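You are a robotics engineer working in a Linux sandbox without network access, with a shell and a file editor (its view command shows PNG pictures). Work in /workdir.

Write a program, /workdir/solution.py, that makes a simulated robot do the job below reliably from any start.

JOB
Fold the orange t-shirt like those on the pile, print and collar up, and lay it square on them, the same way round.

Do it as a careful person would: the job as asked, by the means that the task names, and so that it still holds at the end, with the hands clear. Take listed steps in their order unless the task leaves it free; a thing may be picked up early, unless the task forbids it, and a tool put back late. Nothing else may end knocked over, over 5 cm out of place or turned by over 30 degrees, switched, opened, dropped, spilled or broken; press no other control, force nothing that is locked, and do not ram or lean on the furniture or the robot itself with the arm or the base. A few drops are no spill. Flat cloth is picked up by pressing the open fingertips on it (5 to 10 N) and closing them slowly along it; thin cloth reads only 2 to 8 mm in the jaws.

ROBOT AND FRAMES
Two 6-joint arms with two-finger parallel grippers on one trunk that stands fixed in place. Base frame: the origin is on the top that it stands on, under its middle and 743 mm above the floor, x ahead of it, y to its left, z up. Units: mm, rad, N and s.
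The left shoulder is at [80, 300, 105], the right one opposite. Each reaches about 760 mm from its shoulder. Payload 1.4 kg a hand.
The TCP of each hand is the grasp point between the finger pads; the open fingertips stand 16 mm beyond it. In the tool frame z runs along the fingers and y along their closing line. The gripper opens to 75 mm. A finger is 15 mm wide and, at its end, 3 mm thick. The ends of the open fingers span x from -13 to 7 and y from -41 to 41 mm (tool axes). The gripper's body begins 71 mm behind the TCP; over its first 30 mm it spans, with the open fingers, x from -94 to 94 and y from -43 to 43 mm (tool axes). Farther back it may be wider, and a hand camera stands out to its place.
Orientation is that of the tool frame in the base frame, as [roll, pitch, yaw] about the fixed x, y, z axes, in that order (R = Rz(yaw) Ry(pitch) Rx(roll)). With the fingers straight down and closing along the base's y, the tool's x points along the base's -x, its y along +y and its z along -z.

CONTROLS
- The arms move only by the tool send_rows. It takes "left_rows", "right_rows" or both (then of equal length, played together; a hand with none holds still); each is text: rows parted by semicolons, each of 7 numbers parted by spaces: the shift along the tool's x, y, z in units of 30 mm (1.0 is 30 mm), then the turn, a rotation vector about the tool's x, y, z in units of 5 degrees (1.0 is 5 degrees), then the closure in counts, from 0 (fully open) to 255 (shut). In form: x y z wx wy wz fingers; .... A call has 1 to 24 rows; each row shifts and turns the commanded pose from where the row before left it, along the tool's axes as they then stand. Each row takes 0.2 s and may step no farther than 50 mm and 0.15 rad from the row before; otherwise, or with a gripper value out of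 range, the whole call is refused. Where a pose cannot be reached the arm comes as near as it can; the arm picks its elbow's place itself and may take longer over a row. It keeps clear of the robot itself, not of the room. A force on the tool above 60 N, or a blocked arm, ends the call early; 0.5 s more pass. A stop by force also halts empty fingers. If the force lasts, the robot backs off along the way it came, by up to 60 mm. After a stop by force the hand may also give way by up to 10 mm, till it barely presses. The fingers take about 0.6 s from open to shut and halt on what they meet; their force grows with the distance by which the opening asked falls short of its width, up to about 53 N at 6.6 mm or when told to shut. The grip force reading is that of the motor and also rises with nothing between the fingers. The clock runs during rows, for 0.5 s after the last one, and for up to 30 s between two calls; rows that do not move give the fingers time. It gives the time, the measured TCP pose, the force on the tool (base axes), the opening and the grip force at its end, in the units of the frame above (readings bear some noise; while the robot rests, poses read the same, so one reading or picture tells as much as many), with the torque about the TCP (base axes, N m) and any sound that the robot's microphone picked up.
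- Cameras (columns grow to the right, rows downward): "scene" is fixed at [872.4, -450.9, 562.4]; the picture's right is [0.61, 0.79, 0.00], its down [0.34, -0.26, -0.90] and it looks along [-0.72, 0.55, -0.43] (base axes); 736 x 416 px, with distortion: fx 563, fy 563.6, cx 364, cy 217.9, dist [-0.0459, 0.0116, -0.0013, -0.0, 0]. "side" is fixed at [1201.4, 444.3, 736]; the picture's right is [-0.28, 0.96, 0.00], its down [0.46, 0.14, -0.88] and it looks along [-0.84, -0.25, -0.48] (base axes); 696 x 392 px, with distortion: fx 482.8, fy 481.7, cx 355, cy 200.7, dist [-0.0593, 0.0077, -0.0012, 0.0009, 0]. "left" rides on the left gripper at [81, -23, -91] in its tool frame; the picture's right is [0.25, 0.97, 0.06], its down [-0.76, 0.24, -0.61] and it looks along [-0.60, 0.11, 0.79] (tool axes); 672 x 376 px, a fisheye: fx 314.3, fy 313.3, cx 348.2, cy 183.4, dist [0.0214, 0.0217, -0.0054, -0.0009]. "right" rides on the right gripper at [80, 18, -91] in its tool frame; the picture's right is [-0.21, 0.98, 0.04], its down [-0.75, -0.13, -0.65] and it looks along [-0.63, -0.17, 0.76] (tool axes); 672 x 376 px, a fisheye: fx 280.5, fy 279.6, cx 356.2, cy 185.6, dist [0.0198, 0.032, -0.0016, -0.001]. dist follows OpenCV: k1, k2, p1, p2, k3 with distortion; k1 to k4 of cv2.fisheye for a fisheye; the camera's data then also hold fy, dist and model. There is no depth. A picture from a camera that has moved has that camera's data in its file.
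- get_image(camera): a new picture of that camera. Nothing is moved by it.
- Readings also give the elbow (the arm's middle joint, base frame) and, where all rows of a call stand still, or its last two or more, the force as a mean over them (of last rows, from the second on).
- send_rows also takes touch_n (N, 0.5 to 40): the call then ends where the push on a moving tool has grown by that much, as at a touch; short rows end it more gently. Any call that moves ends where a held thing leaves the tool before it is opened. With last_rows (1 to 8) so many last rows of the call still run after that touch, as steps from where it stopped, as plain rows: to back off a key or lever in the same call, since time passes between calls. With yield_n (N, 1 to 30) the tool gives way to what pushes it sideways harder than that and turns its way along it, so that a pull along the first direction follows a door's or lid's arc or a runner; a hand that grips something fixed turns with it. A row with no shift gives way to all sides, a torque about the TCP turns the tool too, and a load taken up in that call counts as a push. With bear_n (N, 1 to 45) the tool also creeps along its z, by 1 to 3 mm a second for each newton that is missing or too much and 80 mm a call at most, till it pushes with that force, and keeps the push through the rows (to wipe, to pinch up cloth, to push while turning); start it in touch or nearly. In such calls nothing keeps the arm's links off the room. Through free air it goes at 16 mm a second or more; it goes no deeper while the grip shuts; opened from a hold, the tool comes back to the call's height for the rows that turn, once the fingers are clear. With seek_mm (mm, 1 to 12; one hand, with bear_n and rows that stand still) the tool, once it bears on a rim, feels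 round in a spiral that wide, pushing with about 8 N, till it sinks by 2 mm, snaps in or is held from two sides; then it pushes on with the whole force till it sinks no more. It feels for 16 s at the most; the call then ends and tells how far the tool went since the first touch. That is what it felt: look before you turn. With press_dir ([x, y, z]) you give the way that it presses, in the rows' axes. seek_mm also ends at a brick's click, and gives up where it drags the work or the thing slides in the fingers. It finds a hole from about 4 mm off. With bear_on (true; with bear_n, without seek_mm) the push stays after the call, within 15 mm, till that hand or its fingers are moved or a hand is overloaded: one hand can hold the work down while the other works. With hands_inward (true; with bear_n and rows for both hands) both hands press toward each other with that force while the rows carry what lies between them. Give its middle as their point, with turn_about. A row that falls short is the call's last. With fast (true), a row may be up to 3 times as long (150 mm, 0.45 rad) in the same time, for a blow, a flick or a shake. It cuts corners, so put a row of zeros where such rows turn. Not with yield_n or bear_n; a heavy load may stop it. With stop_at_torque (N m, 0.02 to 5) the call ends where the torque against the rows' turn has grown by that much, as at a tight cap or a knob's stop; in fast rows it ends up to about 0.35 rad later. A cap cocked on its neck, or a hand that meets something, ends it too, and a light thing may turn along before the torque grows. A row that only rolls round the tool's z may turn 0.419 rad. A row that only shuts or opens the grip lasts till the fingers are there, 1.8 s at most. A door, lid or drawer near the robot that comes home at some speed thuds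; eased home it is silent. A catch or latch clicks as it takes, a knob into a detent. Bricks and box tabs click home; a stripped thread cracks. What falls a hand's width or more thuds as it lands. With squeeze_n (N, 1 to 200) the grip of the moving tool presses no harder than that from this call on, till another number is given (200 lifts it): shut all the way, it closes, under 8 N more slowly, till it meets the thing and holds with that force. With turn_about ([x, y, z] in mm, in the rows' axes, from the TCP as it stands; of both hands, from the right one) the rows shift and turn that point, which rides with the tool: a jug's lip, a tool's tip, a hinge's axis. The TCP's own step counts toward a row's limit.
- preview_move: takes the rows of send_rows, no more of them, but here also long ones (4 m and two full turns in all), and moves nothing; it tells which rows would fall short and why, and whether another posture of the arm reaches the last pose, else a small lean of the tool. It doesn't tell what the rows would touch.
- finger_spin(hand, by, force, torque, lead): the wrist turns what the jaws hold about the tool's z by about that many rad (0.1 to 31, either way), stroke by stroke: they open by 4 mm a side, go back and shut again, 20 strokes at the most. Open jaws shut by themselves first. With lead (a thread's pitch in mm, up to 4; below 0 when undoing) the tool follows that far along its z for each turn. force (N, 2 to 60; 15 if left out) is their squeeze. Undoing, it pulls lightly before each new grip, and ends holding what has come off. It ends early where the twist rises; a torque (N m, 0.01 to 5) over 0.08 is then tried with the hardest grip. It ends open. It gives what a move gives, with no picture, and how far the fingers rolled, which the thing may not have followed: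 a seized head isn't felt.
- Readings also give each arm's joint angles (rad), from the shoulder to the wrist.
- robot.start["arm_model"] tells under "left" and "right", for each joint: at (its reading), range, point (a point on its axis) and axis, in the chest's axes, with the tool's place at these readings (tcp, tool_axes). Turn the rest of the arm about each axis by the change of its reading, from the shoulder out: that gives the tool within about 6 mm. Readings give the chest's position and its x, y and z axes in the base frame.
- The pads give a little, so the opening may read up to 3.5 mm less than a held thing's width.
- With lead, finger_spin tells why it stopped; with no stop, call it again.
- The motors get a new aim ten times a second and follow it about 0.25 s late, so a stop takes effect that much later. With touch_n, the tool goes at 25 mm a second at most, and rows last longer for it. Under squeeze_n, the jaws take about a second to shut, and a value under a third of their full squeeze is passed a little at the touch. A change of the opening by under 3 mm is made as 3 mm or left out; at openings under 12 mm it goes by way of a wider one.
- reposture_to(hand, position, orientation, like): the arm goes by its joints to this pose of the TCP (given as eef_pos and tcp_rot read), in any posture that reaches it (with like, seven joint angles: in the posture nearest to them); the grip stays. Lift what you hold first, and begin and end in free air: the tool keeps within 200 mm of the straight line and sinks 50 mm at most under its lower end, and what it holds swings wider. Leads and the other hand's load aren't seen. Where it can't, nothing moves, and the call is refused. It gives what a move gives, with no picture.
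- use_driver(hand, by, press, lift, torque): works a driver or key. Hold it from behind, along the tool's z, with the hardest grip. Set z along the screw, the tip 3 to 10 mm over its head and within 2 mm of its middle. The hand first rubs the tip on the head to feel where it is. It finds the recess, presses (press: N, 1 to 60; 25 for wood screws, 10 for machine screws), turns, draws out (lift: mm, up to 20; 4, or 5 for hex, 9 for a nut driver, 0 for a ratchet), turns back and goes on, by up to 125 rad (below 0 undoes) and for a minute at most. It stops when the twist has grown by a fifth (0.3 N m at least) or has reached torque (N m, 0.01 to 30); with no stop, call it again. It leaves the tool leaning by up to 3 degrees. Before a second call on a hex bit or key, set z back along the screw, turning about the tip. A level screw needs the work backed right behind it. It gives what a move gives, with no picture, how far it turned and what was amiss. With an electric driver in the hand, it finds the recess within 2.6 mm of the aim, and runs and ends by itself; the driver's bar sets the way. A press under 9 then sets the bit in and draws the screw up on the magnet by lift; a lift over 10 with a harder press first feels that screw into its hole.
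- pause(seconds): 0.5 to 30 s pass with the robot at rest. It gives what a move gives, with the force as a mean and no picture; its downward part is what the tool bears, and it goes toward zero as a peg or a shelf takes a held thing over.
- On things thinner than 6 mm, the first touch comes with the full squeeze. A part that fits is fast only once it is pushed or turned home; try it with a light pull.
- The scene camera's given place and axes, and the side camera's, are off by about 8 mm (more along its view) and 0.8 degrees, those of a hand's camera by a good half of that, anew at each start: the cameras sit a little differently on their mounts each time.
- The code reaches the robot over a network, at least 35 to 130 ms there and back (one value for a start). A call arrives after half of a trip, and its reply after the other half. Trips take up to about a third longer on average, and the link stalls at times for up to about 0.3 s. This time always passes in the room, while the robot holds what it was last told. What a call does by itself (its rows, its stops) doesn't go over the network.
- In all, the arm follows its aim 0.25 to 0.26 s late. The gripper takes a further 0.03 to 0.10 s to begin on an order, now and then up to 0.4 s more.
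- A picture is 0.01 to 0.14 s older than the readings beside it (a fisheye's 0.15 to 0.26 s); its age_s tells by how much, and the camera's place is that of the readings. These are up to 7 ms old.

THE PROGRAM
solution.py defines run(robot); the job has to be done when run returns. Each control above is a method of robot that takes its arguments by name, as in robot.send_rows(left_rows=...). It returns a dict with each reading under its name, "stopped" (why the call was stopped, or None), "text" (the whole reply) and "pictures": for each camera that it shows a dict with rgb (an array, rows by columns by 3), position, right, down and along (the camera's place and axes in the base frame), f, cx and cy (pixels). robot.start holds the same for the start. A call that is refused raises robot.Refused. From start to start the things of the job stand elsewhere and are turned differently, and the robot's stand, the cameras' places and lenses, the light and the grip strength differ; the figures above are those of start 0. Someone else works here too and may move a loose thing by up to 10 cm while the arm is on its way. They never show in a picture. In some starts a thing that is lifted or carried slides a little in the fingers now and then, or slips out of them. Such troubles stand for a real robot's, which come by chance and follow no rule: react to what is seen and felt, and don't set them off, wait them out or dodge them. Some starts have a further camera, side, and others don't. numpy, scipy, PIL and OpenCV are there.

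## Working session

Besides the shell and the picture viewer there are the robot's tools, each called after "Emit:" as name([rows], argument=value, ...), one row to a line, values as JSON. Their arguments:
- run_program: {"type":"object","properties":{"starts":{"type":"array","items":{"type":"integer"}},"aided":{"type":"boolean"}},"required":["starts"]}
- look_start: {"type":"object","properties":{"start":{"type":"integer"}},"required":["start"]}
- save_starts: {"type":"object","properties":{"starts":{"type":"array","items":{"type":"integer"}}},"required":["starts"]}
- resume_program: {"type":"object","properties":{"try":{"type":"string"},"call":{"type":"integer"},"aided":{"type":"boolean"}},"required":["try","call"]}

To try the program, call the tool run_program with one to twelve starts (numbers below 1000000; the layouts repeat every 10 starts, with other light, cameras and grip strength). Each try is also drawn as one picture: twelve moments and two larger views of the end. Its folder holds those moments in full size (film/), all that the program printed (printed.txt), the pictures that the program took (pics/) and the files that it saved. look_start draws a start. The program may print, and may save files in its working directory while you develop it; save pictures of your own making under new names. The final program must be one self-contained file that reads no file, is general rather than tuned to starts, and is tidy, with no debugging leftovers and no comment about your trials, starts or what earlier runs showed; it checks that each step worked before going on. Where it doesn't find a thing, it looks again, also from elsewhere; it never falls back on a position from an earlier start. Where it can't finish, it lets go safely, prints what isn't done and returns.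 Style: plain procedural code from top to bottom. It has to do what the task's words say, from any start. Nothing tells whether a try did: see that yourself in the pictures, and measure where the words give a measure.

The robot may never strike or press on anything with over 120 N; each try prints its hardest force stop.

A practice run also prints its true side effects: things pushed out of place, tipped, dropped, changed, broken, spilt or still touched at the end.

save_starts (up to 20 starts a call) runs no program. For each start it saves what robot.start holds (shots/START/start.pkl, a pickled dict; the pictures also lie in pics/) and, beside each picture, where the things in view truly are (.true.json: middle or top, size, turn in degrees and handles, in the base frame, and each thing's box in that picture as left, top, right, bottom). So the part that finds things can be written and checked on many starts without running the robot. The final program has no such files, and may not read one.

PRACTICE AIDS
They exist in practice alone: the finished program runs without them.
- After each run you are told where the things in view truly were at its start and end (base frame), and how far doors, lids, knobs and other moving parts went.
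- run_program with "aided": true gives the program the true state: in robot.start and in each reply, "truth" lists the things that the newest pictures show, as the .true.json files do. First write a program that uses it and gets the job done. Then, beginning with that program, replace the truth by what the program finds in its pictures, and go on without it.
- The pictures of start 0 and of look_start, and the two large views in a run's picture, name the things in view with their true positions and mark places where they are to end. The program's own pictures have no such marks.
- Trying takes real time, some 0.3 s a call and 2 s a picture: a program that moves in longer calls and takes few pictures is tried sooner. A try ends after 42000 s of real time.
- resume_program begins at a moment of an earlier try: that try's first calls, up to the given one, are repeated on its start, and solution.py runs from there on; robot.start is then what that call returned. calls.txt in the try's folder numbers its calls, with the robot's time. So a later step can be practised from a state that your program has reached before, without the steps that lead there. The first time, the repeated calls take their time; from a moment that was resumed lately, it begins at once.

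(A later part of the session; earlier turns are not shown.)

```bash
cd /workdir; cat src/b_cam.py src/d_find.py
```

```text
# ---------------------------------------------------------------- cameras

# The shut fingers in a hand camera's picture: along and across them from their tips, in focal lengths.
FINGER_SIDE = np.array([[-0.04, 0.03], [0.42, 0.34], [0.5, 0.36], [0.5, 0.5], [1.2, 0.5]])
SHUT_FINGERS = np.r_[FINGER_SIDE, FINGER_SIDE[::-1] * [1, -1]]


def project(view, points):
    """Pixels of points in the base frame; far outside the picture where the camera cannot see them."""
    lens = view["lens"]
    k = [float(c) for c in lens["dist"]]
    seen = (points - view["place"].astype(points.dtype)) @ view["axes"].astype(points.dtype)
    a, b, depth = seen[..., 0], seen[..., 1], seen[..., 2]
    if lens.get("model") == "fisheye":
        r = np.sqrt(a * a + b * b) + 1e-6
        angle = np.arctan2(r, depth)
        t = angle * angle
        scale = angle * (1 + t * (k[0] + t * (k[1] + t * (k[2] + t * k[3])))) / r
        x, y, valid = a * scale, b * scale, angle < 1.35
    else:
        a, b = a / np.maximum(depth, 1.0), b / np.maximum(depth, 1.0)
        t = np.minimum(a * a + b * b, 2.0)
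        scale = 1 + t * (k[0] + t * (k[1] + t * k[4]))
        x = a * scale + 2 * k[2] * a * b + k[3] * (t + 2 * a * a)
        y = b * scale + k[2] * (t + 2 * b * b) + 2 * k[3] * a * b
        valid = (depth > 1) & (t < 1.5)
    return np.where(valid, lens["f"] * x + lens["cx"], -99), np.where(valid, lens["fy"] * y + lens["cy"], -99)


def make_grid(centre, half, step):
    """A square of places on the table; its rows run along x and its columns along y."""
    ticks = np.arange(-half, half + step / 2, step)
    xy = np.stack(np.meshgrid(centre[0] + ticks, centre[1] + ticks, indexing="ij"), -1)
    return {"xy": xy.astype(np.float32), "step": step, "corner": xy[0, 0]}


def sample(grid, layer, xy, outside=0.0):
    cells = (np.asarray(xy, float) - grid["corner"]) / grid["step"]
    return ndimage.map_coordinates(np.asarray(layer, np.float32), cells.reshape(-1, 2).T, order=1, cval=outside).reshape(cells.shape[:-1])


def from_above(view, layer, grid, z):
    """A layer of the picture as it looks from above if all lies at the height z."""
    z = np.broadcast_to(np.asarray(z, np.float32), grid["xy"].shape[:2])
    u, v = project(view, np.dstack([grid["xy"], z]))
    return cv2.remap(view[layer], u.astype(np.float32), v.astype(np.float32), cv2.INTER_LINEAR)


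def blur(layer, sigma):
    return cv2.GaussianBlur(np.asarray(layer, np.float32), (0, 0), sigma)


def disc(radius):
    return cv2.getStructuringElement(cv2.MORPH_ELLIPSE, (2 * int(radius) + 1,) * 2)


def morph(mask, operation, radius):
    return cv2.morphologyEx(mask.astype(np.uint8), operation, disc(radius)) > 0


def tones(rgb):
    """How red, how yellow and how bright each pixel is."""
    soft = np.log(blur(rgb, 0.8) + 8)
    return soft[..., 0] - soft[..., 1], soft[..., 1] - soft[..., 2], soft[..., 1]


def hidden_part(view, joints):
    """The pixels that the robot itself may cover."""
    hidden = (view["rgb"].max(2) < 12).astype(np.uint8)
    balls = [MAST_BALLS] + [arm_balls(hand, q)[:FROM_WRIST.start if hand == view["camera"] else None] for hand, q in joints.items()]
    for ball in np.vstack(balls):
        ray = unit(ball[:3] - view["place"])
        across = unit(np.cross(ray, view["axes"][:, 1]))
        rim = ball[:3] + (max(ball[3], 25) + 12) * heading(np.arange(12) * np.pi / 6).T @ [across, np.cross(ray, across)]
        pixels = np.column_stack(project(view, rim))
        pixels = pixels[pixels[:, 0] != -99]
        if len(pixels) > 2:
            cv2.fillConvexPoly(hidden, cv2.convexHull(pixels.astype(np.int32)), 1)
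    if view["camera"] in HANDS:
        p, R = forward(view["camera"], joints[view["camera"]])
        given = {"lens": view["lens"], "place": view["given"][0], "axes": view["given"][1]}
        tips, root = np.column_stack(project(given, p + np.array([TIP, [0, 0, -70]]) @ R.T))
        along = unit(root - tips) * view["lens"]["f"]
        cv2.fillPoly(hidden, [(tips + SHUT_FINGERS @ [along, left_of(along)]).astype(np.int32)], 1)
    return morph(hidden, cv2.MORPH_DILATE, 4)


def make_view(rig, camera, picture):
    """A picture with its camera's pose and its layers: orange cloth, what is seen not to be cloth, and the cloth's weave."""
    rgb = np.asarray(picture["rgb"])
    lens = {"fy": picture["f"], "dist": np.zeros(5), **{k: picture[k] for k in ("f", "fy", "cx", "cy", "dist", "model") if k in picture}}
    place, axes = np.array(picture["position"], float), np.column_stack([picture["right"], picture["down"], picture["along"]])
    view = {"camera": camera, "lens": lens, "rgb": rgb, "given": (place, axes), "play": np.zeros(6)}
    joints = {hand: read_joints(rig["reply"], hand) for hand in HANDS}
    if camera in HANDS:
        p, R = read_pose(rig["reply"], camera)
        rig["mount"].setdefault(camera, (R.T @ (place - p), R.T @ axes))
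        view["joints"] = joints[camera]
    place_view(rig, view)
    redness, yellowness, _ = tones(rgb)
    orange = morph((redness > 0.34) & (yellowness > 0.18), cv2.MORPH_ERODE, 3)
    if orange.sum() > rig["orange"].get(camera, (0, 300))[1]:
        rig["orange"][camera] = np.percentile(redness[orange], 60), orange.sum()
    view["orange"] = typical = rig["orange"].get(camera, (0.55, 0))[0]
    cloth = morph((redness > typical - 0.15) & (yellowness > 0.1), cv2.MORPH_OPEN, 1)
    cloth |= morph(cloth, cv2.MORPH_DILATE, 1) & (redness > typical - 0.33)
    hidden = hidden_part(view, joints)
    whole = cloth | ndimage.binary_fill_holes(morph(cloth, cv2.MORPH_CLOSE, 3)) & ~hidden
    inner = morph(whole, cv2.MORPH_ERODE, 1).astype(np.float32)
    shade = np.log(rgb[..., 0] + 20.0 + rgb[..., 1]).astype(np.float32)
    view["weave"] = (shade - blur(shade * inner, 4) / (blur(inner, 4) + 1e-6)) * inner
    view["cloth"], view["bare"] = whole.astype(np.float32), (~whole & ~hidden).astype(np.float32)
    return view


def take_view(rig, camera):
    return make_view(rig, camera, rig["robot"].get_image(camera=camera)["pictures"][camera])


def camera_pose(rig, hand, q):
    flaws = rig["flaws"][hand]
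    p, R = forward(hand, q, flaws)
    place, axes = rig["mount"][hand]
    return p + R @ (place + flaws[39:42]), R @ turn(flaws[42:45]) @ axes


def place_view(rig, view):
    """Sets the view's pose from all that is known of the flaws of its arm or mount."""
    if view["camera"] in HANDS:
        view["place"], view["axes"] = camera_pose(rig, view["camera"], view["joints"] + view["play"])
    else:
        flaws = rig["flaws"][view["camera"]]
        view["place"], view["axes"] = view["given"][0] + flaws[:3], turn(flaws[3:]) @ view["given"][1]


# ---------------------------------------------------------------- calibration on the cloth's weave

ARM_SPREAD = np.r_[np.c_[np.array([3.0, 1, 1, 1, 1, 0.7])[:, None] * np.ones(3),
                         np.radians(0.25 + AXES * np.array([0.6, 0.8, 0.8, 2.2, 2.2, 2.7])[:, None])].ravel(),
                   np.radians([0.15, 0.25, 0.7]), [3.5] * 3, np.radians([0.4] * 3)]
MOUNT_SPREAD = np.r_[[6.0] * 3, np.radians([0.5] * 3)]
PLAY_SPREAD = np.radians([0.25, 0.15, 0.15, 0.25, 0.25, 0.35])
CLOTH_TOP = 7.0


def weave_marks(rig, view, grid, height):
    """Marks in the weave: their places on the grid, descriptors, and rays in the camera's axes."""
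    z = rig["table"] + height
    picture = np.clip(128 + 1000 * from_above(view, "weave", grid, z), 0, 255).astype(np.uint8)
    mask = morph(from_above(view, "cloth", grid, z) > 0.5, cv2.MORPH_ERODE, 2).astype(np.uint8)
    keys, descriptors = cv2.SIFT_create(nfeatures=2000, contrastThreshold=0.012).detectAndCompute(picture, mask)
    xy = grid["corner"] + grid["step"] * np.array([k.pt[::-1] for k in keys]).reshape(-1, 2)
    rays = (np.c_[xy, np.full(len(xy), z)] - view["place"]) @ view["axes"]
    return {"view": view, "xy": xy, "descriptors": descriptors, "rays": rays / np.linalg.norm(rays, axis=1, keepdims=True)}


def tie(a, b, height, spread, reach):
    """The marks that two views share, if any. They lie `height` over the table, give or take `spread`."""
    if min(len(a["xy"]), len(b["xy"])) < 12:
        return []
    pairs = cv2.BFMatcher().knnMatch(a["descriptors"], b["descriptors"], 2)
    pairs = np.array([(m.queryIdx, m.trainIdx) for m, n in pairs if m.distance < 0.78 * n.distance], int).reshape(-1, 2)
    pairs = pairs[np.linalg.norm(a["xy"][pairs[:, 0]] - b["xy"][pairs[:, 1]], axis=1) < reach]
    if len(pairs) < 12:
        return []
    agree = cv2.findHomography(a["xy"][pairs[:, 0]], b["xy"][pairs[:, 1]], cv2.RANSAC, 1.5 + spread / 8)[1]
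    pairs = pairs[agree[:, 0] > 0]
    if len(pairs) < 12:
        return []
    pairs = pairs[np.random.default_rng(0).permutation(len(pairs))[:40]]
    return [{"views": (a["view"], b["view"]), "rays": (a["rays"][pairs[:, 0]], b["rays"][pairs[:, 1]]), "height": height, "spread": spread}]


def twists(point, axes):
    """Motions (shift at the origin, turn) for unit shifts along three axes and unit turns about them at a point."""
    return np.r_[np.c_[axes.T, np.zeros((3, 3))], np.c_[np.cross(point, axes.T), axes.T]]


def view_twists(rig, view):
    """How the camera moves with each flaw, and for a hand's camera with the play of each joint."""
    if view["camera"] not in HANDS:
        return twists(view["place"], np.eye(3))
    places, frames = link_frames(view["camera"], view["joints"], rig["flaws"][view["camera"]])
    axes = np.einsum("jab,jb->ja", frames, AXES)
    joints = np.c_[np.cross(places, axes), axes]
    links = [twists(p, R) for p, R in zip(places, [np.eye(3), *frames[:5]])]
    return np.vstack([*links, joints[1:4] * gravity_load(view["camera"], view["joints"])[:, None], twists(view["place"], frames[5]), joints])


def tie_terms(rig, link):
    """A tie's misses in units of their noise, and their slopes by the motion of both cameras and by the table's height."""
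    z = rig["table"] + link["height"]
    heights = sum(view["place"][2] - z for view in link["views"])
    miss, parallax, noise, slopes, rises = 0, 0, 0, [], []
    for sign, view, rays in zip((1, -1), link["views"], link["rays"]):
        d = rays @ view["axes"].T
        far = (z - view["place"][2]) / d[:, 2]
        hits = view["place"] + d * far[:, None]
        slant = d[:, :2] / d[:, 2:]
        motion = np.concatenate([np.broadcast_to(np.eye(3), (len(d), 3, 3)), np.cross(hits[:, None], np.eye(3))], 2)
        slopes.append(sign * (motion[:, :2] - slant[:, :, None] * motion[:, 2:]))
        rises.append([0, 0, 1, view["place"][1], -view["place"][0], 0])
        miss, parallax = miss + sign * hits[:, :2], parallax + sign * slant
        noise = noise + (0.55 * far / view["lens"]["f"]) ** 2 / np.abs(d[:, 2])
    slopes = np.concatenate([*slopes, parallax[:, :, None]], 2) - miss[:, :, None] * np.r_[rises[0], rises[1], -2] / heights
    along = parallax / (np.linalg.norm(parallax, axis=1, keepdims=True) + 1e-9)
    loose = 1 - np.sqrt(noise / (noise + link["spread"] ** 2 * (parallax ** 2).sum(1)))
    whiten = (np.eye(2) - loose[:, None, None] * along[:, :, None] * along[:, None]) / np.sqrt(noise)[:, None, None]
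    return (whiten @ miss[:, :, None])[:, :, 0], whiten @ slopes


def calibrate(rig, ties, play_only=False):
    """Finds the play of the joints, the flaws of arms and camera mounts, and the table's height, at which all ties agree."""
    views = list({id(v): v for link in ties for v in link["views"]}.values())
    table = np.array([rig["table"]])
    unknowns = [(table, np.array([8.0]))] + [(f, ARM_SPREAD if c in HANDS else MOUNT_SPREAD) for c, f in rig["flaws"].items()]
    unknowns += [(v["play"], PLAY_SPREAD) for v in views if v["camera"] in HANDS]
    ends = np.cumsum([len(values) for values, _ in unknowns])
    slots = {id(values): np.arange(end - len(values), end) for (values, _), end in zip(unknowns, ends)}
    spread = np.concatenate([s for _, s in unknowns])
    free = np.arange(len(spread)) >= (ends[len(rig["flaws"])] if play_only else 0)
    for _ in range(6):
        normal, pull = np.diag(spread ** -2.0), np.concatenate([values for values, _ in unknowns]) / spread ** 2
        motion = {id(v): view_twists(rig, v) for v in views}
        for link in ties:
            miss, slopes = tie_terms(rig, link)
            size = (miss ** 2).sum(1)
            link["miss"] = np.sqrt(np.median(size))
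            weight = (1 + size / max(3.0, 2 * link["miss"] ** 2))[:, None] ** -0.5
            miss, slopes = (miss * weight).ravel(), (slopes * weight[:, :, None]).reshape(-1, 13)
            spreadout = np.zeros((13, len(spread)))
            spreadout[12, 0] = 1
            for first, v in zip((0, 6), link["views"]):
                columns = np.r_[slots[id(rig["flaws"][v["camera"]])], slots.get(id(v["play"]), [])].astype(int)
                spreadout[first:first + 6, columns] = motion[id(v)].T
            used = np.flatnonzero(spreadout.any(0))
            part = spreadout[:, used]
            normal[np.ix_(used, used)] += part.T @ (slopes.T @ slopes) @ part
            pull[used] += part.T @ (slopes.T @ miss)
        step = np.zeros(len(spread))
        step[free] = -spread[free] * np.linalg.solve((normal * np.outer(spread, spread))[np.ix_(free, free)], (pull * spread)[free])
        for values, _ in unknowns:
            values += step[slots[id(values)]]
        rig["table"] = float(table[0])
        for view in views:
            place_view(rig, view)


# ---------------------------------------------------------------- maps of the cloth

def cloth_map(rig, views, centre, half, about):
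    """Outline, height over the table and colour of cloth that is about so high, from views that see it from different places."""
    grid = make_grid(centre, half, 1.5)
    levels = np.arange(max(about - 50, 0.0), about + 42, 2.5)
    window = lambda layer: cv2.blur(layer, (7, 7))
    scores = []
    for level in levels:
        layers = [[from_above(v, name, grid, rig["table"] + level) for name in ("weave", "cloth", "bare")] for v in views]
        weaves = [w - window(w) for w, _, _ in layers]
        weaves = [w / np.sqrt(window(w * w) + 2e-5) for w in weaves]
        cloths = [c for _, c, _ in layers]
        pairs = list(itertools.combinations(range(len(views)), 2))
        alike = sum(weaves[i] * weaves[j] * cloths[i] * cloths[j] for i, j in pairs)
        seen = sum(cloths[i] * cloths[j] for i, j in pairs)
        bare = np.mean([b for _, _, b in layers], 0)
        scores.append(blur(alike, 3) / (blur(seen, 3) + 0.15) - bare - (seen < 0.5))
    scores = np.array(scores)
    weights = np.exp(12 * (scores - scores.max(0)))
    weights *= np.abs(np.arange(len(levels))[:, None, None] - scores.argmax(0)) <= 1
    height = ((weights * levels[:, None, None]).sum(0) / weights.sum(0)).astype(np.float32)
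    sure = morph((scores.max(0) > 0.3) & (np.abs(height - ndimage.median_filter(height, 7)) < 4), cv2.MORPH_OPEN, 2)
    if sure.any():
        height = height[tuple(ndimage.distance_transform_edt(~sure, return_distances=False, return_indices=True))]
< truncated lines 276-377 >
...nd, q) for hand, q in rig["first"].items()])
    rims = balls[:, None, :2] + (balls[:, None, 3:] + 25) * heading(np.arange(16) * np.pi / 8).T
    inner = morph(morph(rig["top"] | morph(rig["cloth"], cv2.MORPH_OPEN, 12), cv2.MORPH_CLOSE, 8), cv2.MORPH_ERODE, 6)
    cameras = [view["place"][:2] for view in views]
    rig["room"] = ConvexHull(np.vstack([*rims, PLAN["xy"][inner], cameras, *rig["fixed"].values()])).equations


def widest_patch(mask):
    """The middle of the widest patch in a mask of the plan, and half its width."""
    depth = depth_in(mask, PLAN["step"])
    deepest = joined_to(depth > depth.max() - 15, depth == depth.max())
    return PLAN["xy"][deepest].mean(0).astype(float), depth.max()


def nearer_hand(xy):
    return min(HANDS, key=lambda hand: np.linalg.norm(xy - BASE[hand]))


def look_around(rig, hand, centre, stands, z=0.0):
    """Views of a place. A stand gives the aim's and the camera's offsets (outward, sideways), the camera's height and the roll."""
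    sign = 1.0 if rig["joints"][hand][5] + 0.001 * BASE[hand][1] > 0 else -1.0
    out = unit(centre - BASE[hand])
    axes = np.array([out, sign * left_of(out)])
    return [look(rig, hand, [*(centre + np.array(aim) @ axes), z], [*(centre + np.array(eye) @ axes), height], sign * roll)
            for aim, eye, height, roll in stands]


WIDE_STANDS = [((0, 90), (0, 70), 450, 1.9), ((0, -90), (0, -90), 450, 1.9)]
VARIED_STANDS = [((40, 50), (60, 120), 260, 1.2), ((60, 0), (-40, 0), 240, 0.0), ((-60, 0), (-120, 0), 240, -0.3),
                 ((0, -50), (0, -120), 260, -1.2), ((0, -70), (0, -60), 420, -1.9), ((0, 90), (0, 80), 420, -1.9)]
NEAR_STANDS = [((0, 0), (-20, 110), 400, 1.9), ((0, 0), (-190, 0), 390, 1.9), ((0, 0), (-20, -110), 400, 1.9), ((0, 0), (40, 0), 350, 1.9)]


def survey(rig):
    """Finds the cloth, and calibrates both arms on its weave. Returns the views that were taken, and the cloth's middle."""
    start = rig["robot"].start
    views = [make_view({**rig, "reply": start}, camera, picture) for camera, picture in start["pictures"].items()]
    draw_plan(rig, views)
    searches = [np.array(xy, float) for xy in ((330, 80), (330, -80), (380, 330), (380, -330))]
    for attempt in range(7):
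        centre, radius = widest_patch(rig["cloth"])
        if radius < (110 if attempt else 50):
            centre = searches[attempt % len(searches)]
        views += look_around(rig, nearer_hand(centre), centre, WIDE_STANDS)
        draw_plan(rig, views)
        centre, radius = widest_patch(rig["cloth"])
        if radius < 110:
            continue
        near = nearer_hand(centre)
        views = look_around(rig, OTHER[near], centre, WIDE_STANDS + VARIED_STANDS)
        views += look_around(rig, near, centre, WIDE_STANDS + VARIED_STANDS)
        views += [take_view(rig, camera) for camera in rig["fixed"]]
        grid = make_grid(centre, 190, 1.4)
        marks = [weave_marks(rig, view, grid, CLOTH_TOP) for view in views]
        richest = np.argsort([-len(m["xy"]) for m in marks])[:2]
        pairs = {(min(i, j), max(i, j)) for i in range(len(views)) for j in (*richest, 0, 8, max(i - 1, 0)) if i != j}
        ties = [link for i, j in sorted(pairs) for link in tie(marks[i], marks[j], CLOTH_TOP, 1.5, 110)]
        if len(ties) >= 15:
            calibrate(rig, ties)
            if np.percentile([link["miss"] for link in ties], 90) < 1.3 and max(np.abs(v["play"] / PLAY_SPREAD).max() for v in views) < 4:
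                draw_plan(rig, views)
                return views, widest_patch(rig["cloth"])[0]
        for flaws in rig["flaws"].values():
            flaws[:] = 0
        views = views[-4:]
    raise Unfinished("no shirt was found lying open on the table")


def fresh_map(rig, views, centre, half, height):
    """A map of cloth that is about `height` high, with the views first brought into agreement on it."""
    grid = make_grid(centre, min(half, 200), 1.3)
    marks = [weave_marks(rig, view, grid, height) for view in views]
    ties = [link for a, b in itertools.combinations(marks, 2) for link in tie(a, b, height, min(2 * height - 8, 40), 30)]
    if ties:
        calibrate(rig, ties, play_only=True)
    return cloth_map(rig, views, centre, half, height)


def fit_outline(grid, depth, outline_of, x, extra=lambda x: []):
    """The values x, near the given ones, for which the points outline_of(x) lie best on the edge of a mask; and the misfit."""
    def misses(step):
        return np.r_[sample(grid, depth, outline_of(x + step - 100), -60), extra(x + step - 100)]

    for softness in (25, 4):
        fit = least_squares(misses, np.full(len(x), 100.0), loss="cauchy", f_scale=softness, diff_step=0.005, max_nfev=30)
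        x = x + fit.x - 100
    return x, fit.cost


def fit_shirt(chart, sides, near=None):
    """Lays the outline of a shirt, folded in to about `sides` (right, left), on the map. near: the shirt as it was last known."""
    grid = chart["grid"]
    rim = along_outline(SHIRT, 6)
    rim = rim[(rim[:, 1] > sides[0] + 15) & (rim[:, 1] < sides[1] - 15)]
    creases = np.array([[v, side] for side in sides if abs(side) < 150 for v in range(-180, 170, 20)]).reshape(-1, 2)
    depth = depth_in(chart["cloth"], grid["step"])
    middle = grid["xy"][joined_to(depth > 0.6 * depth.max(), depth == depth.max())].mean(0)

    def posed(x):
        return {"centre": x[:2], "angle": x[2] / 200, "scale": near["scale"] if near else np.clip(1 + x[3] / 200, 0.85, 1.2)}

    def points(x):
        wider = np.sign(creases[:, 1]) * (x[3] + x[4] * creases[:, 0] / 200)
        return spot(posed(x), np.r_[rim, creases + np.outer(wider, [0, 1])])

    angles = near["angle"] + np.array([-0.5, 0, 0.5]) if near else np.arange(12) * np.pi / 6
    fits = [fit_outline(grid, depth, points, np.r_[middle, 200 * a, 0, 0], lambda x: 0.2 * x[3:]) for a in angles]
    shirt = posed(min(fits, key=lambda fit: fit[1])[0])
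    outline = np.c_[SHIRT[:, 0], np.clip(SHIRT[:, 1], *sides)]
    inside = filled(grid, spot(shirt, outline))
    cloth = joined_to(ndimage.binary_fill_holes(morph(chart["cloth"], cv2.MORPH_OPEN, 2)), inside)
    return with_maps({**shirt, "sides": list(sides), "outline": outline, "covered": cloth[inside].mean()}, {**chart, "cloth": cloth})


def find_flaps(shirt):
    """The large parts that lie turned over on the shirt, by side (-1 or 1): where the tip of each lies, and where it belongs.

    Such a flap is the mirror image of a part that is missing from the outline.
    """
    flaps = {}
    labels, count = ndimage.label(morph(filled(OWN, shirt["outline"]) & ~shirt["cloth"], cv2.MORPH_OPEN, 6))
    for missing in (labels == label + 1 for label in range(count)):
        crease, part = OWN["xy"][morph(missing, cv2.MORPH_DILATE, 1) & shirt["cloth"]], OWN["xy"][missing]
        if len(crease) < 30:
            continue
        middle = crease.mean(0)
        out = np.linalg.svd(crease - middle)[2][1]
        out *= np.sign((part.mean(0) - middle) @ out)
        home = max(along_outline(SHIRT, 6), key=lambda point: point @ out - 5 * max(np.linalg.norm(part - point, axis=1).min(), 12))
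        length, side = (home - middle) @ out, int(np.sign(home[1]))
        tip = home - (2 * length - 14) * out
        on, beside = (np.median(sample(OWN, shirt["height"], tip + np.outer(np.arange(*span), out))) for span in ((10, length - 14), (-30, -8)))
        if length > 50 and on > beside + 3.5 and abs(shirt["sides"][side > 0]) > 150:
            flaps[side] = tip, home
    return flaps


def packet_outline(length, width):
    half = np.array([[-length / 2, width / 2], [length / 2 - 20, width / 2], [length / 2 - 6, 64], [length / 2, 50], [length / 2 - 7, 28], [length / 2 - 8, 1]])
    return np.r_[half, half[::-1] * [1, -1]]


def fit_packet(chart, lowest, angle=None):
    """The folded shirt in the map that rises over `lowest`, or None. angle: about where its collar points, if that is known.

    The collar lies at the end that the print leaves free.
    """
    grid, warmth = chart["grid"], sum(tones(chart["rgb"])[:2])
    cloth = ndimage.binary_fill_holes(morph(chart["cloth"], cv2.MORPH_CLOSE, 4))
    depth = depth_in(ndimage.binary_fill_holes(morph(cloth & (chart["height"] > lowest), cv2.MORPH_CLOSE, 12)), grid["step"])
    if depth.max() < 45:
        return None
    core = joined_to(depth > 30, depth == depth.max())
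    body = cloth & (depth_in(core, grid["step"]) > -75) & ~morph(cloth & (chart["height"] < lowest), cv2.MORPH_OPEN, 6)
    body = joined_to(morph(body, cv2.MORPH_OPEN, 3), core)
    depth = depth_in(body, grid["step"])
    ink = grid["xy"][(warmth < 0.82 * np.median(warmth[core])) & (depth > 20)]
    corners = len(packet_outline(1, 1))
    blend = np.array([np.eye(corners)[k] * t + np.eye(corners)[k - 1] * (1 - t) for k in range(corners)
                      for t in (np.linspace(0.15, 0.85, 16) if k in (0, 1, corners - 1) else [0.5])])

    def posed(x):
        size = np.clip(x[3:], 115, 280)
        return {"centre": x[:2], "angle": x[2] / 100, "scale": 1.0, "size": size, "outline": packet_outline(*size)}

    def print_area(x):
        along, across = local_of(posed(x), ink).T
        return np.where((along < posed(x)["size"][0] / 2 - 78) & (np.abs(across) < 62), 1, -2).sum() * grid["step"] ** 2

    fits = [fit_outline(grid, depth, lambda x: spot(posed(x), blend @ posed(x)["outline"]), np.r_[grid["xy"][core].mean(0), 100 * a, 195, 165])
            for a in (np.arange(8) * np.pi / 4 if angle is None else angle + np.array([-0.4, 0, 0.4]))]
    x = min(fits, key=lambda fit: fit[1] - print_area(fit[0]))[0]
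    return with_maps({**posed(x), "top": np.median(chart["height"][core]), "print": print_area(x)}, {**chart, "cloth": body})


def pile_part(rig, grid, margin):
    """The cells of a grid that the pile covers, with a margin."""
    return (np.abs(local_of(rig["pile"], grid["xy"])) < rig["pile"]["size"] / 2 + margin).all(2)


def note_free(rig, thing):
    """Notes how far each place lies inside the part of the table that holds nothing but this thing, and how far from robot and pile."""
    under = sample(OWN, thing["cloth"], local_of(thing, PLAN["xy"])) > 0.5
    rig["top"] = rig["top"] | morph(under, cv2.MORPH_ERODE, 4)
    standing = pile_part(rig, PLAN, BOARD_RIM) | (np.linalg.norm(PLAN["xy"], axis=2) < MAST_BALLS[0, 3])
    for base in BASE.values():
        standing |= (np.abs(PLAN["xy"] - base) < FOOT_PLATE).all(2)
    rig["free"] = depth_in(morph(rig["top"] | under, cv2.MORPH_CLOSE, 4) & ~standing, PLAN["step"])
    rig["clear"] = depth_in(~standing, PLAN["step"])


def watch(rig):
    """Keeps the fixed cameras' views of the table as it has just been mapped."""
    rig["watched"] = [take_view(rig, camera) for camera in rig["fixed"]]


def disturbed(rig, part, height, carrying=False):
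    """Whether the fixed cameras show that cloth of about this height has been moved since, in a part of the plan.

    While a hand carries cloth, only the cloth that has gone counts, and none that has come.
    """
    changes = []
    for before in rig["watched"]:
        views = before, take_view(rig, before["camera"])
        cloth, bare = ([from_above(view, layer, PLAN, rig["table"] + height) > 0.9 for view in views] for layer in ("cloth", "bare"))
        changed = cloth[0] & bare[1] if carrying else cloth[0] & bare[1] | bare[0] & cloth[1]
        changes.append(morph(changed & part, cv2.MORPH_OPEN, 1).sum() * PLAN["step"] ** 2)
    alarm = max(changes, default=0) > 3000 + 1500 * rig["alarms"]
    rig["alarms"] += alarm
    return alarm


def see_folded(rig, centre, height, lowest, angle=None):
    """The folded shirt that lies about there and about so high, or None. The camera follows it if it lies aside."""
    for _ in range(3):
        views = look_around(rig, nearer_hand(centre), centre, NEAR_STANDS, height)
        chart = fresh_map(rig, views, centre, 190, height)
        if lowest < 10:
            chart["cloth"] &= ~pile_part(rig, chart["grid"], 8)
            draw_plan(rig, views, rig["top"])
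        packet = fit_packet(chart, lowest, angle)
        if packet is None or np.linalg.norm(packet["centre"] - centre) < 45:
            break
        centre = packet["centre"]
    return packet


def find_pile(rig, views, shirt):
    """Notes the pile of folded shirts, which is looked for in these views first, and then all round the shirt."""
    aside = np.abs(local_of(shirt, PLAN["xy"]) / (np.abs(shirt["outline"]).max(0) - [0, 60])).max(2) > 1
    aside &= ~morph(filled(PLAN, spot(shirt, shirt["outline"])), cv2.MORPH_DILATE, 4)
    for search in (None, (600, 300), (600, -300), (480, 560), (480, -560), (650, 0)):
        if search:
            views = look_around(rig, nearer_hand(search), np.array(search, float), WIDE_STANDS)
        cloth, bare = (sum(from_above(view, layer, PLAN, rig["table"] + 45) for view in views) for layer in ("cloth", "bare"))
        centre, radius = widest_patch(morph(cloth > 0.5 + bare, cv2.MORPH_CLOSE, 4) & aside & (np.linalg.norm(PLAN["xy"], axis=2) < 950))
        pile = see_folded(rig, centre, 48, 28) if radius > 35 else None
        if pile and pile["print"] > 1500 and 130 < pile["size"][1] < pile["size"][0] < 240:
            rig["pile"] = pile
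            return
    raise Unfinished("the pile of folded shirts was not found")


def see_shirt(rig, shirt):
    """The shirt as it lies now, near where it was thought to be."""
    for _ in range(3):
        views = [view for hand in HANDS for view in look_around(rig, hand, shirt["centre"], WIDE_STANDS)]
        folds = sum(abs(side) < 150 for side in shirt["sides"])
        chart = fresh_map(rig, views, shirt["centre"], 300, 8 + 5 * folds)
        chart["cloth"] &= ~pile_part(rig, chart["grid"], 8)
        before, shirt = shirt["centre"], fit_shirt(chart, shirt["sides"], shirt)
        if np.linalg.norm(shirt["centre"] - before) < 50:
            break
    if shirt["covered"] < 0.65:
        raise Unfinished("the shirt has lost its shape")
    draw_plan(rig, views, rig["top"])
    note_free(rig, shirt)
    watch(rig)
    return {**shirt, "flaps": find_flaps(shirt)}


def see_packet(rig, packet):
    """The folded shirt as it lies on the table now, near where it was thought to be."""
    centre, angle = packet["centre"], packet["angle"]
    packet = see_folded(rig, centre, 30, 3, angle) or see_folded(rig, centre + [-40, 0], 30, 3, angle)
    if packet is None:
        raise Unfinished("the folded shirt was lost from sight")
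    note_free(rig, packet)
    watch(rig)
    return packet


def find_things(rig):
    """Finds the table, the pile and the shirt. Returns the shirt."""
    views, centre = survey(rig)
    high = [view for view in views if view["camera"] in HANDS and view["place"][2] > 350]
    shirt = fit_shirt(cloth_map(rig, high[:2] + high[-2:], centre, 300, CLOTH_TOP), (-300, 300))
    find_pile(rig, views, shirt)
    shirt = see_shirt(rig, shirt)
    rig["shape"] = shirt["cloth"]
    return shirt
```

```bash
cd /workdir; tail -n 10 src/b_cam.py; sed -n 1,100p src/d_find.py
```

```text
    height = ((weights * levels[:, None, None]).sum(0) / weights.sum(0)).astype(np.float32)
    sure = morph((scores.max(0) > 0.3) & (np.abs(height - ndimage.median_filter(height, 7)) < 4), cv2.MORPH_OPEN, 2)
    if sure.any():
        height = height[tuple(ndimage.distance_transform_edt(~sure, return_distances=False, return_indices=True))]
    rim = rig["table"] + blur(np.maximum(0.6 * height, height - 12), 5)
    cloth = sum(from_above(v, "cloth", grid, rim) for v in views)
    bare = sum(from_above(v, "bare", grid, rim) for v in views)
    shown = [from_above(v, "cloth", grid, rig["table"] + height)[..., None] + 1e-3 for v in views]
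    rgb = sum(from_above(v, "rgb", grid, rig["table"] + height) * w for v, w in zip(views, shown)) / sum(shown)
    return {"grid": grid, "cloth": cloth > 0.5 + 1.5 * bare, "height": height, "sure": sure, "rgb": rgb}


# ---------------------------------------------------------------- finding the table, the shirt and the pile

PLAN = make_grid([350, 0], 900, 5.0)
OWN = make_grid([0, 0], 290, 2.0)
BOARD_RIM = 18.0
FOOT_PLATE = (42.0, 105.0)

# Half the outline of a shirt, from the hem to the neck: along its length and across it, from the middle of its body.
HALF_SHIRT = np.array([[-200, 151], [30, 152], [17, 187], [102, 240], [149, 160], [190, 62], [201, 51], [191, 28], [188, 1]], float)
SHIRT = np.r_[HALF_SHIRT, HALF_SHIRT[::-1] * [1, -1]]
CORNERS = ((-165, 116), (-20, 116), (82, 182), (145, 70))


def spot(thing, local):
    """Base-frame places of points given along and across a thing."""
    ahead = heading(thing["angle"])
    return thing["centre"] + thing["scale"] * np.asarray(local, float) @ [ahead, left_of(ahead)]


def local_of(thing, xy):
    ahead = heading(thing["angle"])
    return (np.asarray(xy) - thing["centre"]) @ np.column_stack([ahead, left_of(ahead)]) / thing["scale"]


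def pose_of(thing):
    return np.r_[thing["centre"], thing["angle"]]


def moved(thing, pose):
    return {**thing, "centre": pose[:2], "angle": pose[2]}


def with_maps(thing, chart):
    """The thing with maps of its cloth and of its height in its own frame."""
    cloth, height = (sample(chart["grid"], chart[name], spot(thing, OWN["xy"])) for name in ("cloth", "height"))
    return {**thing, "chart": chart, "cloth": cloth > 0.5, "height": height}


def edge_from(thing, local, toward):
    """Where the cloth ends, going from a point of the thing in a direction; all in the thing's own frame."""
    ray = np.asarray(local, float) + np.arange(0, 260.0)[:, None] * unit(toward)
    outside = sample(OWN, thing["cloth"], ray) < 0.5
    return ray[outside.argmax() if outside.any() else -1]


def along_outline(corners, step):
    return np.vstack([np.linspace(a, b, int(np.linalg.norm(b - a) / step) + 1, endpoint=False) for a, b in zip(corners, np.roll(corners, -1, 0))])


def filled(grid, corners):
    cells = ((corners - grid["corner"]) / grid["step"])[:, ::-1]
    return cv2.fillPoly(np.zeros(grid["xy"].shape[:2], np.uint8), [cells.round().astype(np.int32)], 1) > 0


def depth_in(mask, step):
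    """How far each cell lies inside the mask; below zero outside it."""
    return step * np.where(mask, ndimage.distance_transform_edt(mask) - 0.5, 0.5 - ndimage.distance_transform_edt(~mask))


def joined_to(mask, seeds):
    labels = ndimage.label(mask)[0]
    return mask & np.isin(labels, labels[seeds & mask])


def steep_part(rig, view):
    return np.linalg.norm(PLAN["xy"] - view["place"][:2], axis=2) < 2.4 * (view["place"][2] - rig["table"])


def table_seen(rig, view):
    """The cells of the plan in which the view shows bare table top. Its colour is the greenest that is common around the cloth."""
    steep = steep_part(rig, view)
    cloth = morph((from_above(view, "cloth", PLAN, rig["table"]) > 0.5) & steep, cv2.MORPH_OPEN, 9)
    bare = (from_above(view, "bare", PLAN, rig["table"]) > 0.99) & steep
    redness, yellowness, brightness = tones(from_above(view, "rgb", PLAN, rig["table"]))
    greenness = yellowness - redness
    ring = morph(cloth, cv2.MORPH_DILATE, 12) & bare & (redness < view["orange"] - 0.53)
    if ring.sum() < 200:
        return np.zeros_like(bare)
    ring &= greenness > np.percentile(greenness[ring], 80) - 0.12
    red, yellow, bright, green = (np.median(layer[ring]) for layer in (redness, yellowness, brightness, greenness))
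    table = bare & (redness < red + 0.1) & (yellowness > yellow - 0.2) & (greenness > green - 0.13) & (np.abs(brightness - bright) < 0.5)
    return joined_to(morph(table, cv2.MORPH_OPEN, 1), ring)


def draw_plan(rig, views, known=False):
    """Notes where the views show table, cloth and other things, and from that the part of the room that has no walls.

    known: the cells that were free table before.
    """
    table = np.any([table_seen(rig, view) for view in views], 0)
    cloth, bare = (sum(from_above(view, layer, PLAN, rig["table"]) * steep_part(rig, view) for view in views) for layer in ("cloth", "bare"))
    rig["top"] = (known | table) & ~morph((bare > 1.9) & (cloth < 0.1) & ~table & table.any(), cv2.MORPH_OPEN, 3)
    rig["cloth"] = cloth > 0.5 + bare
    balls = np.vstack([arm_balls(hand, q) for hand, q in rig["first"].items()])
    rims = balls[:, None, :2] + (balls[:, None, 3:] + 25) * heading(np.arange(16) * np.pi / 8).T
    inner = morph(morph(rig["top"] | morph(rig["cloth"], cv2.MORPH_OPEN, 12), cv2.MORPH_CLOSE, 8), cv2.MORPH_ERODE, 6)
    cameras = [view["place"][:2] for view in views]
    rig["room"] = ConvexHull(np.vstack([*rims, PLAN["xy"][inner], cameras, *rig["fixed"].values()])).equations
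```

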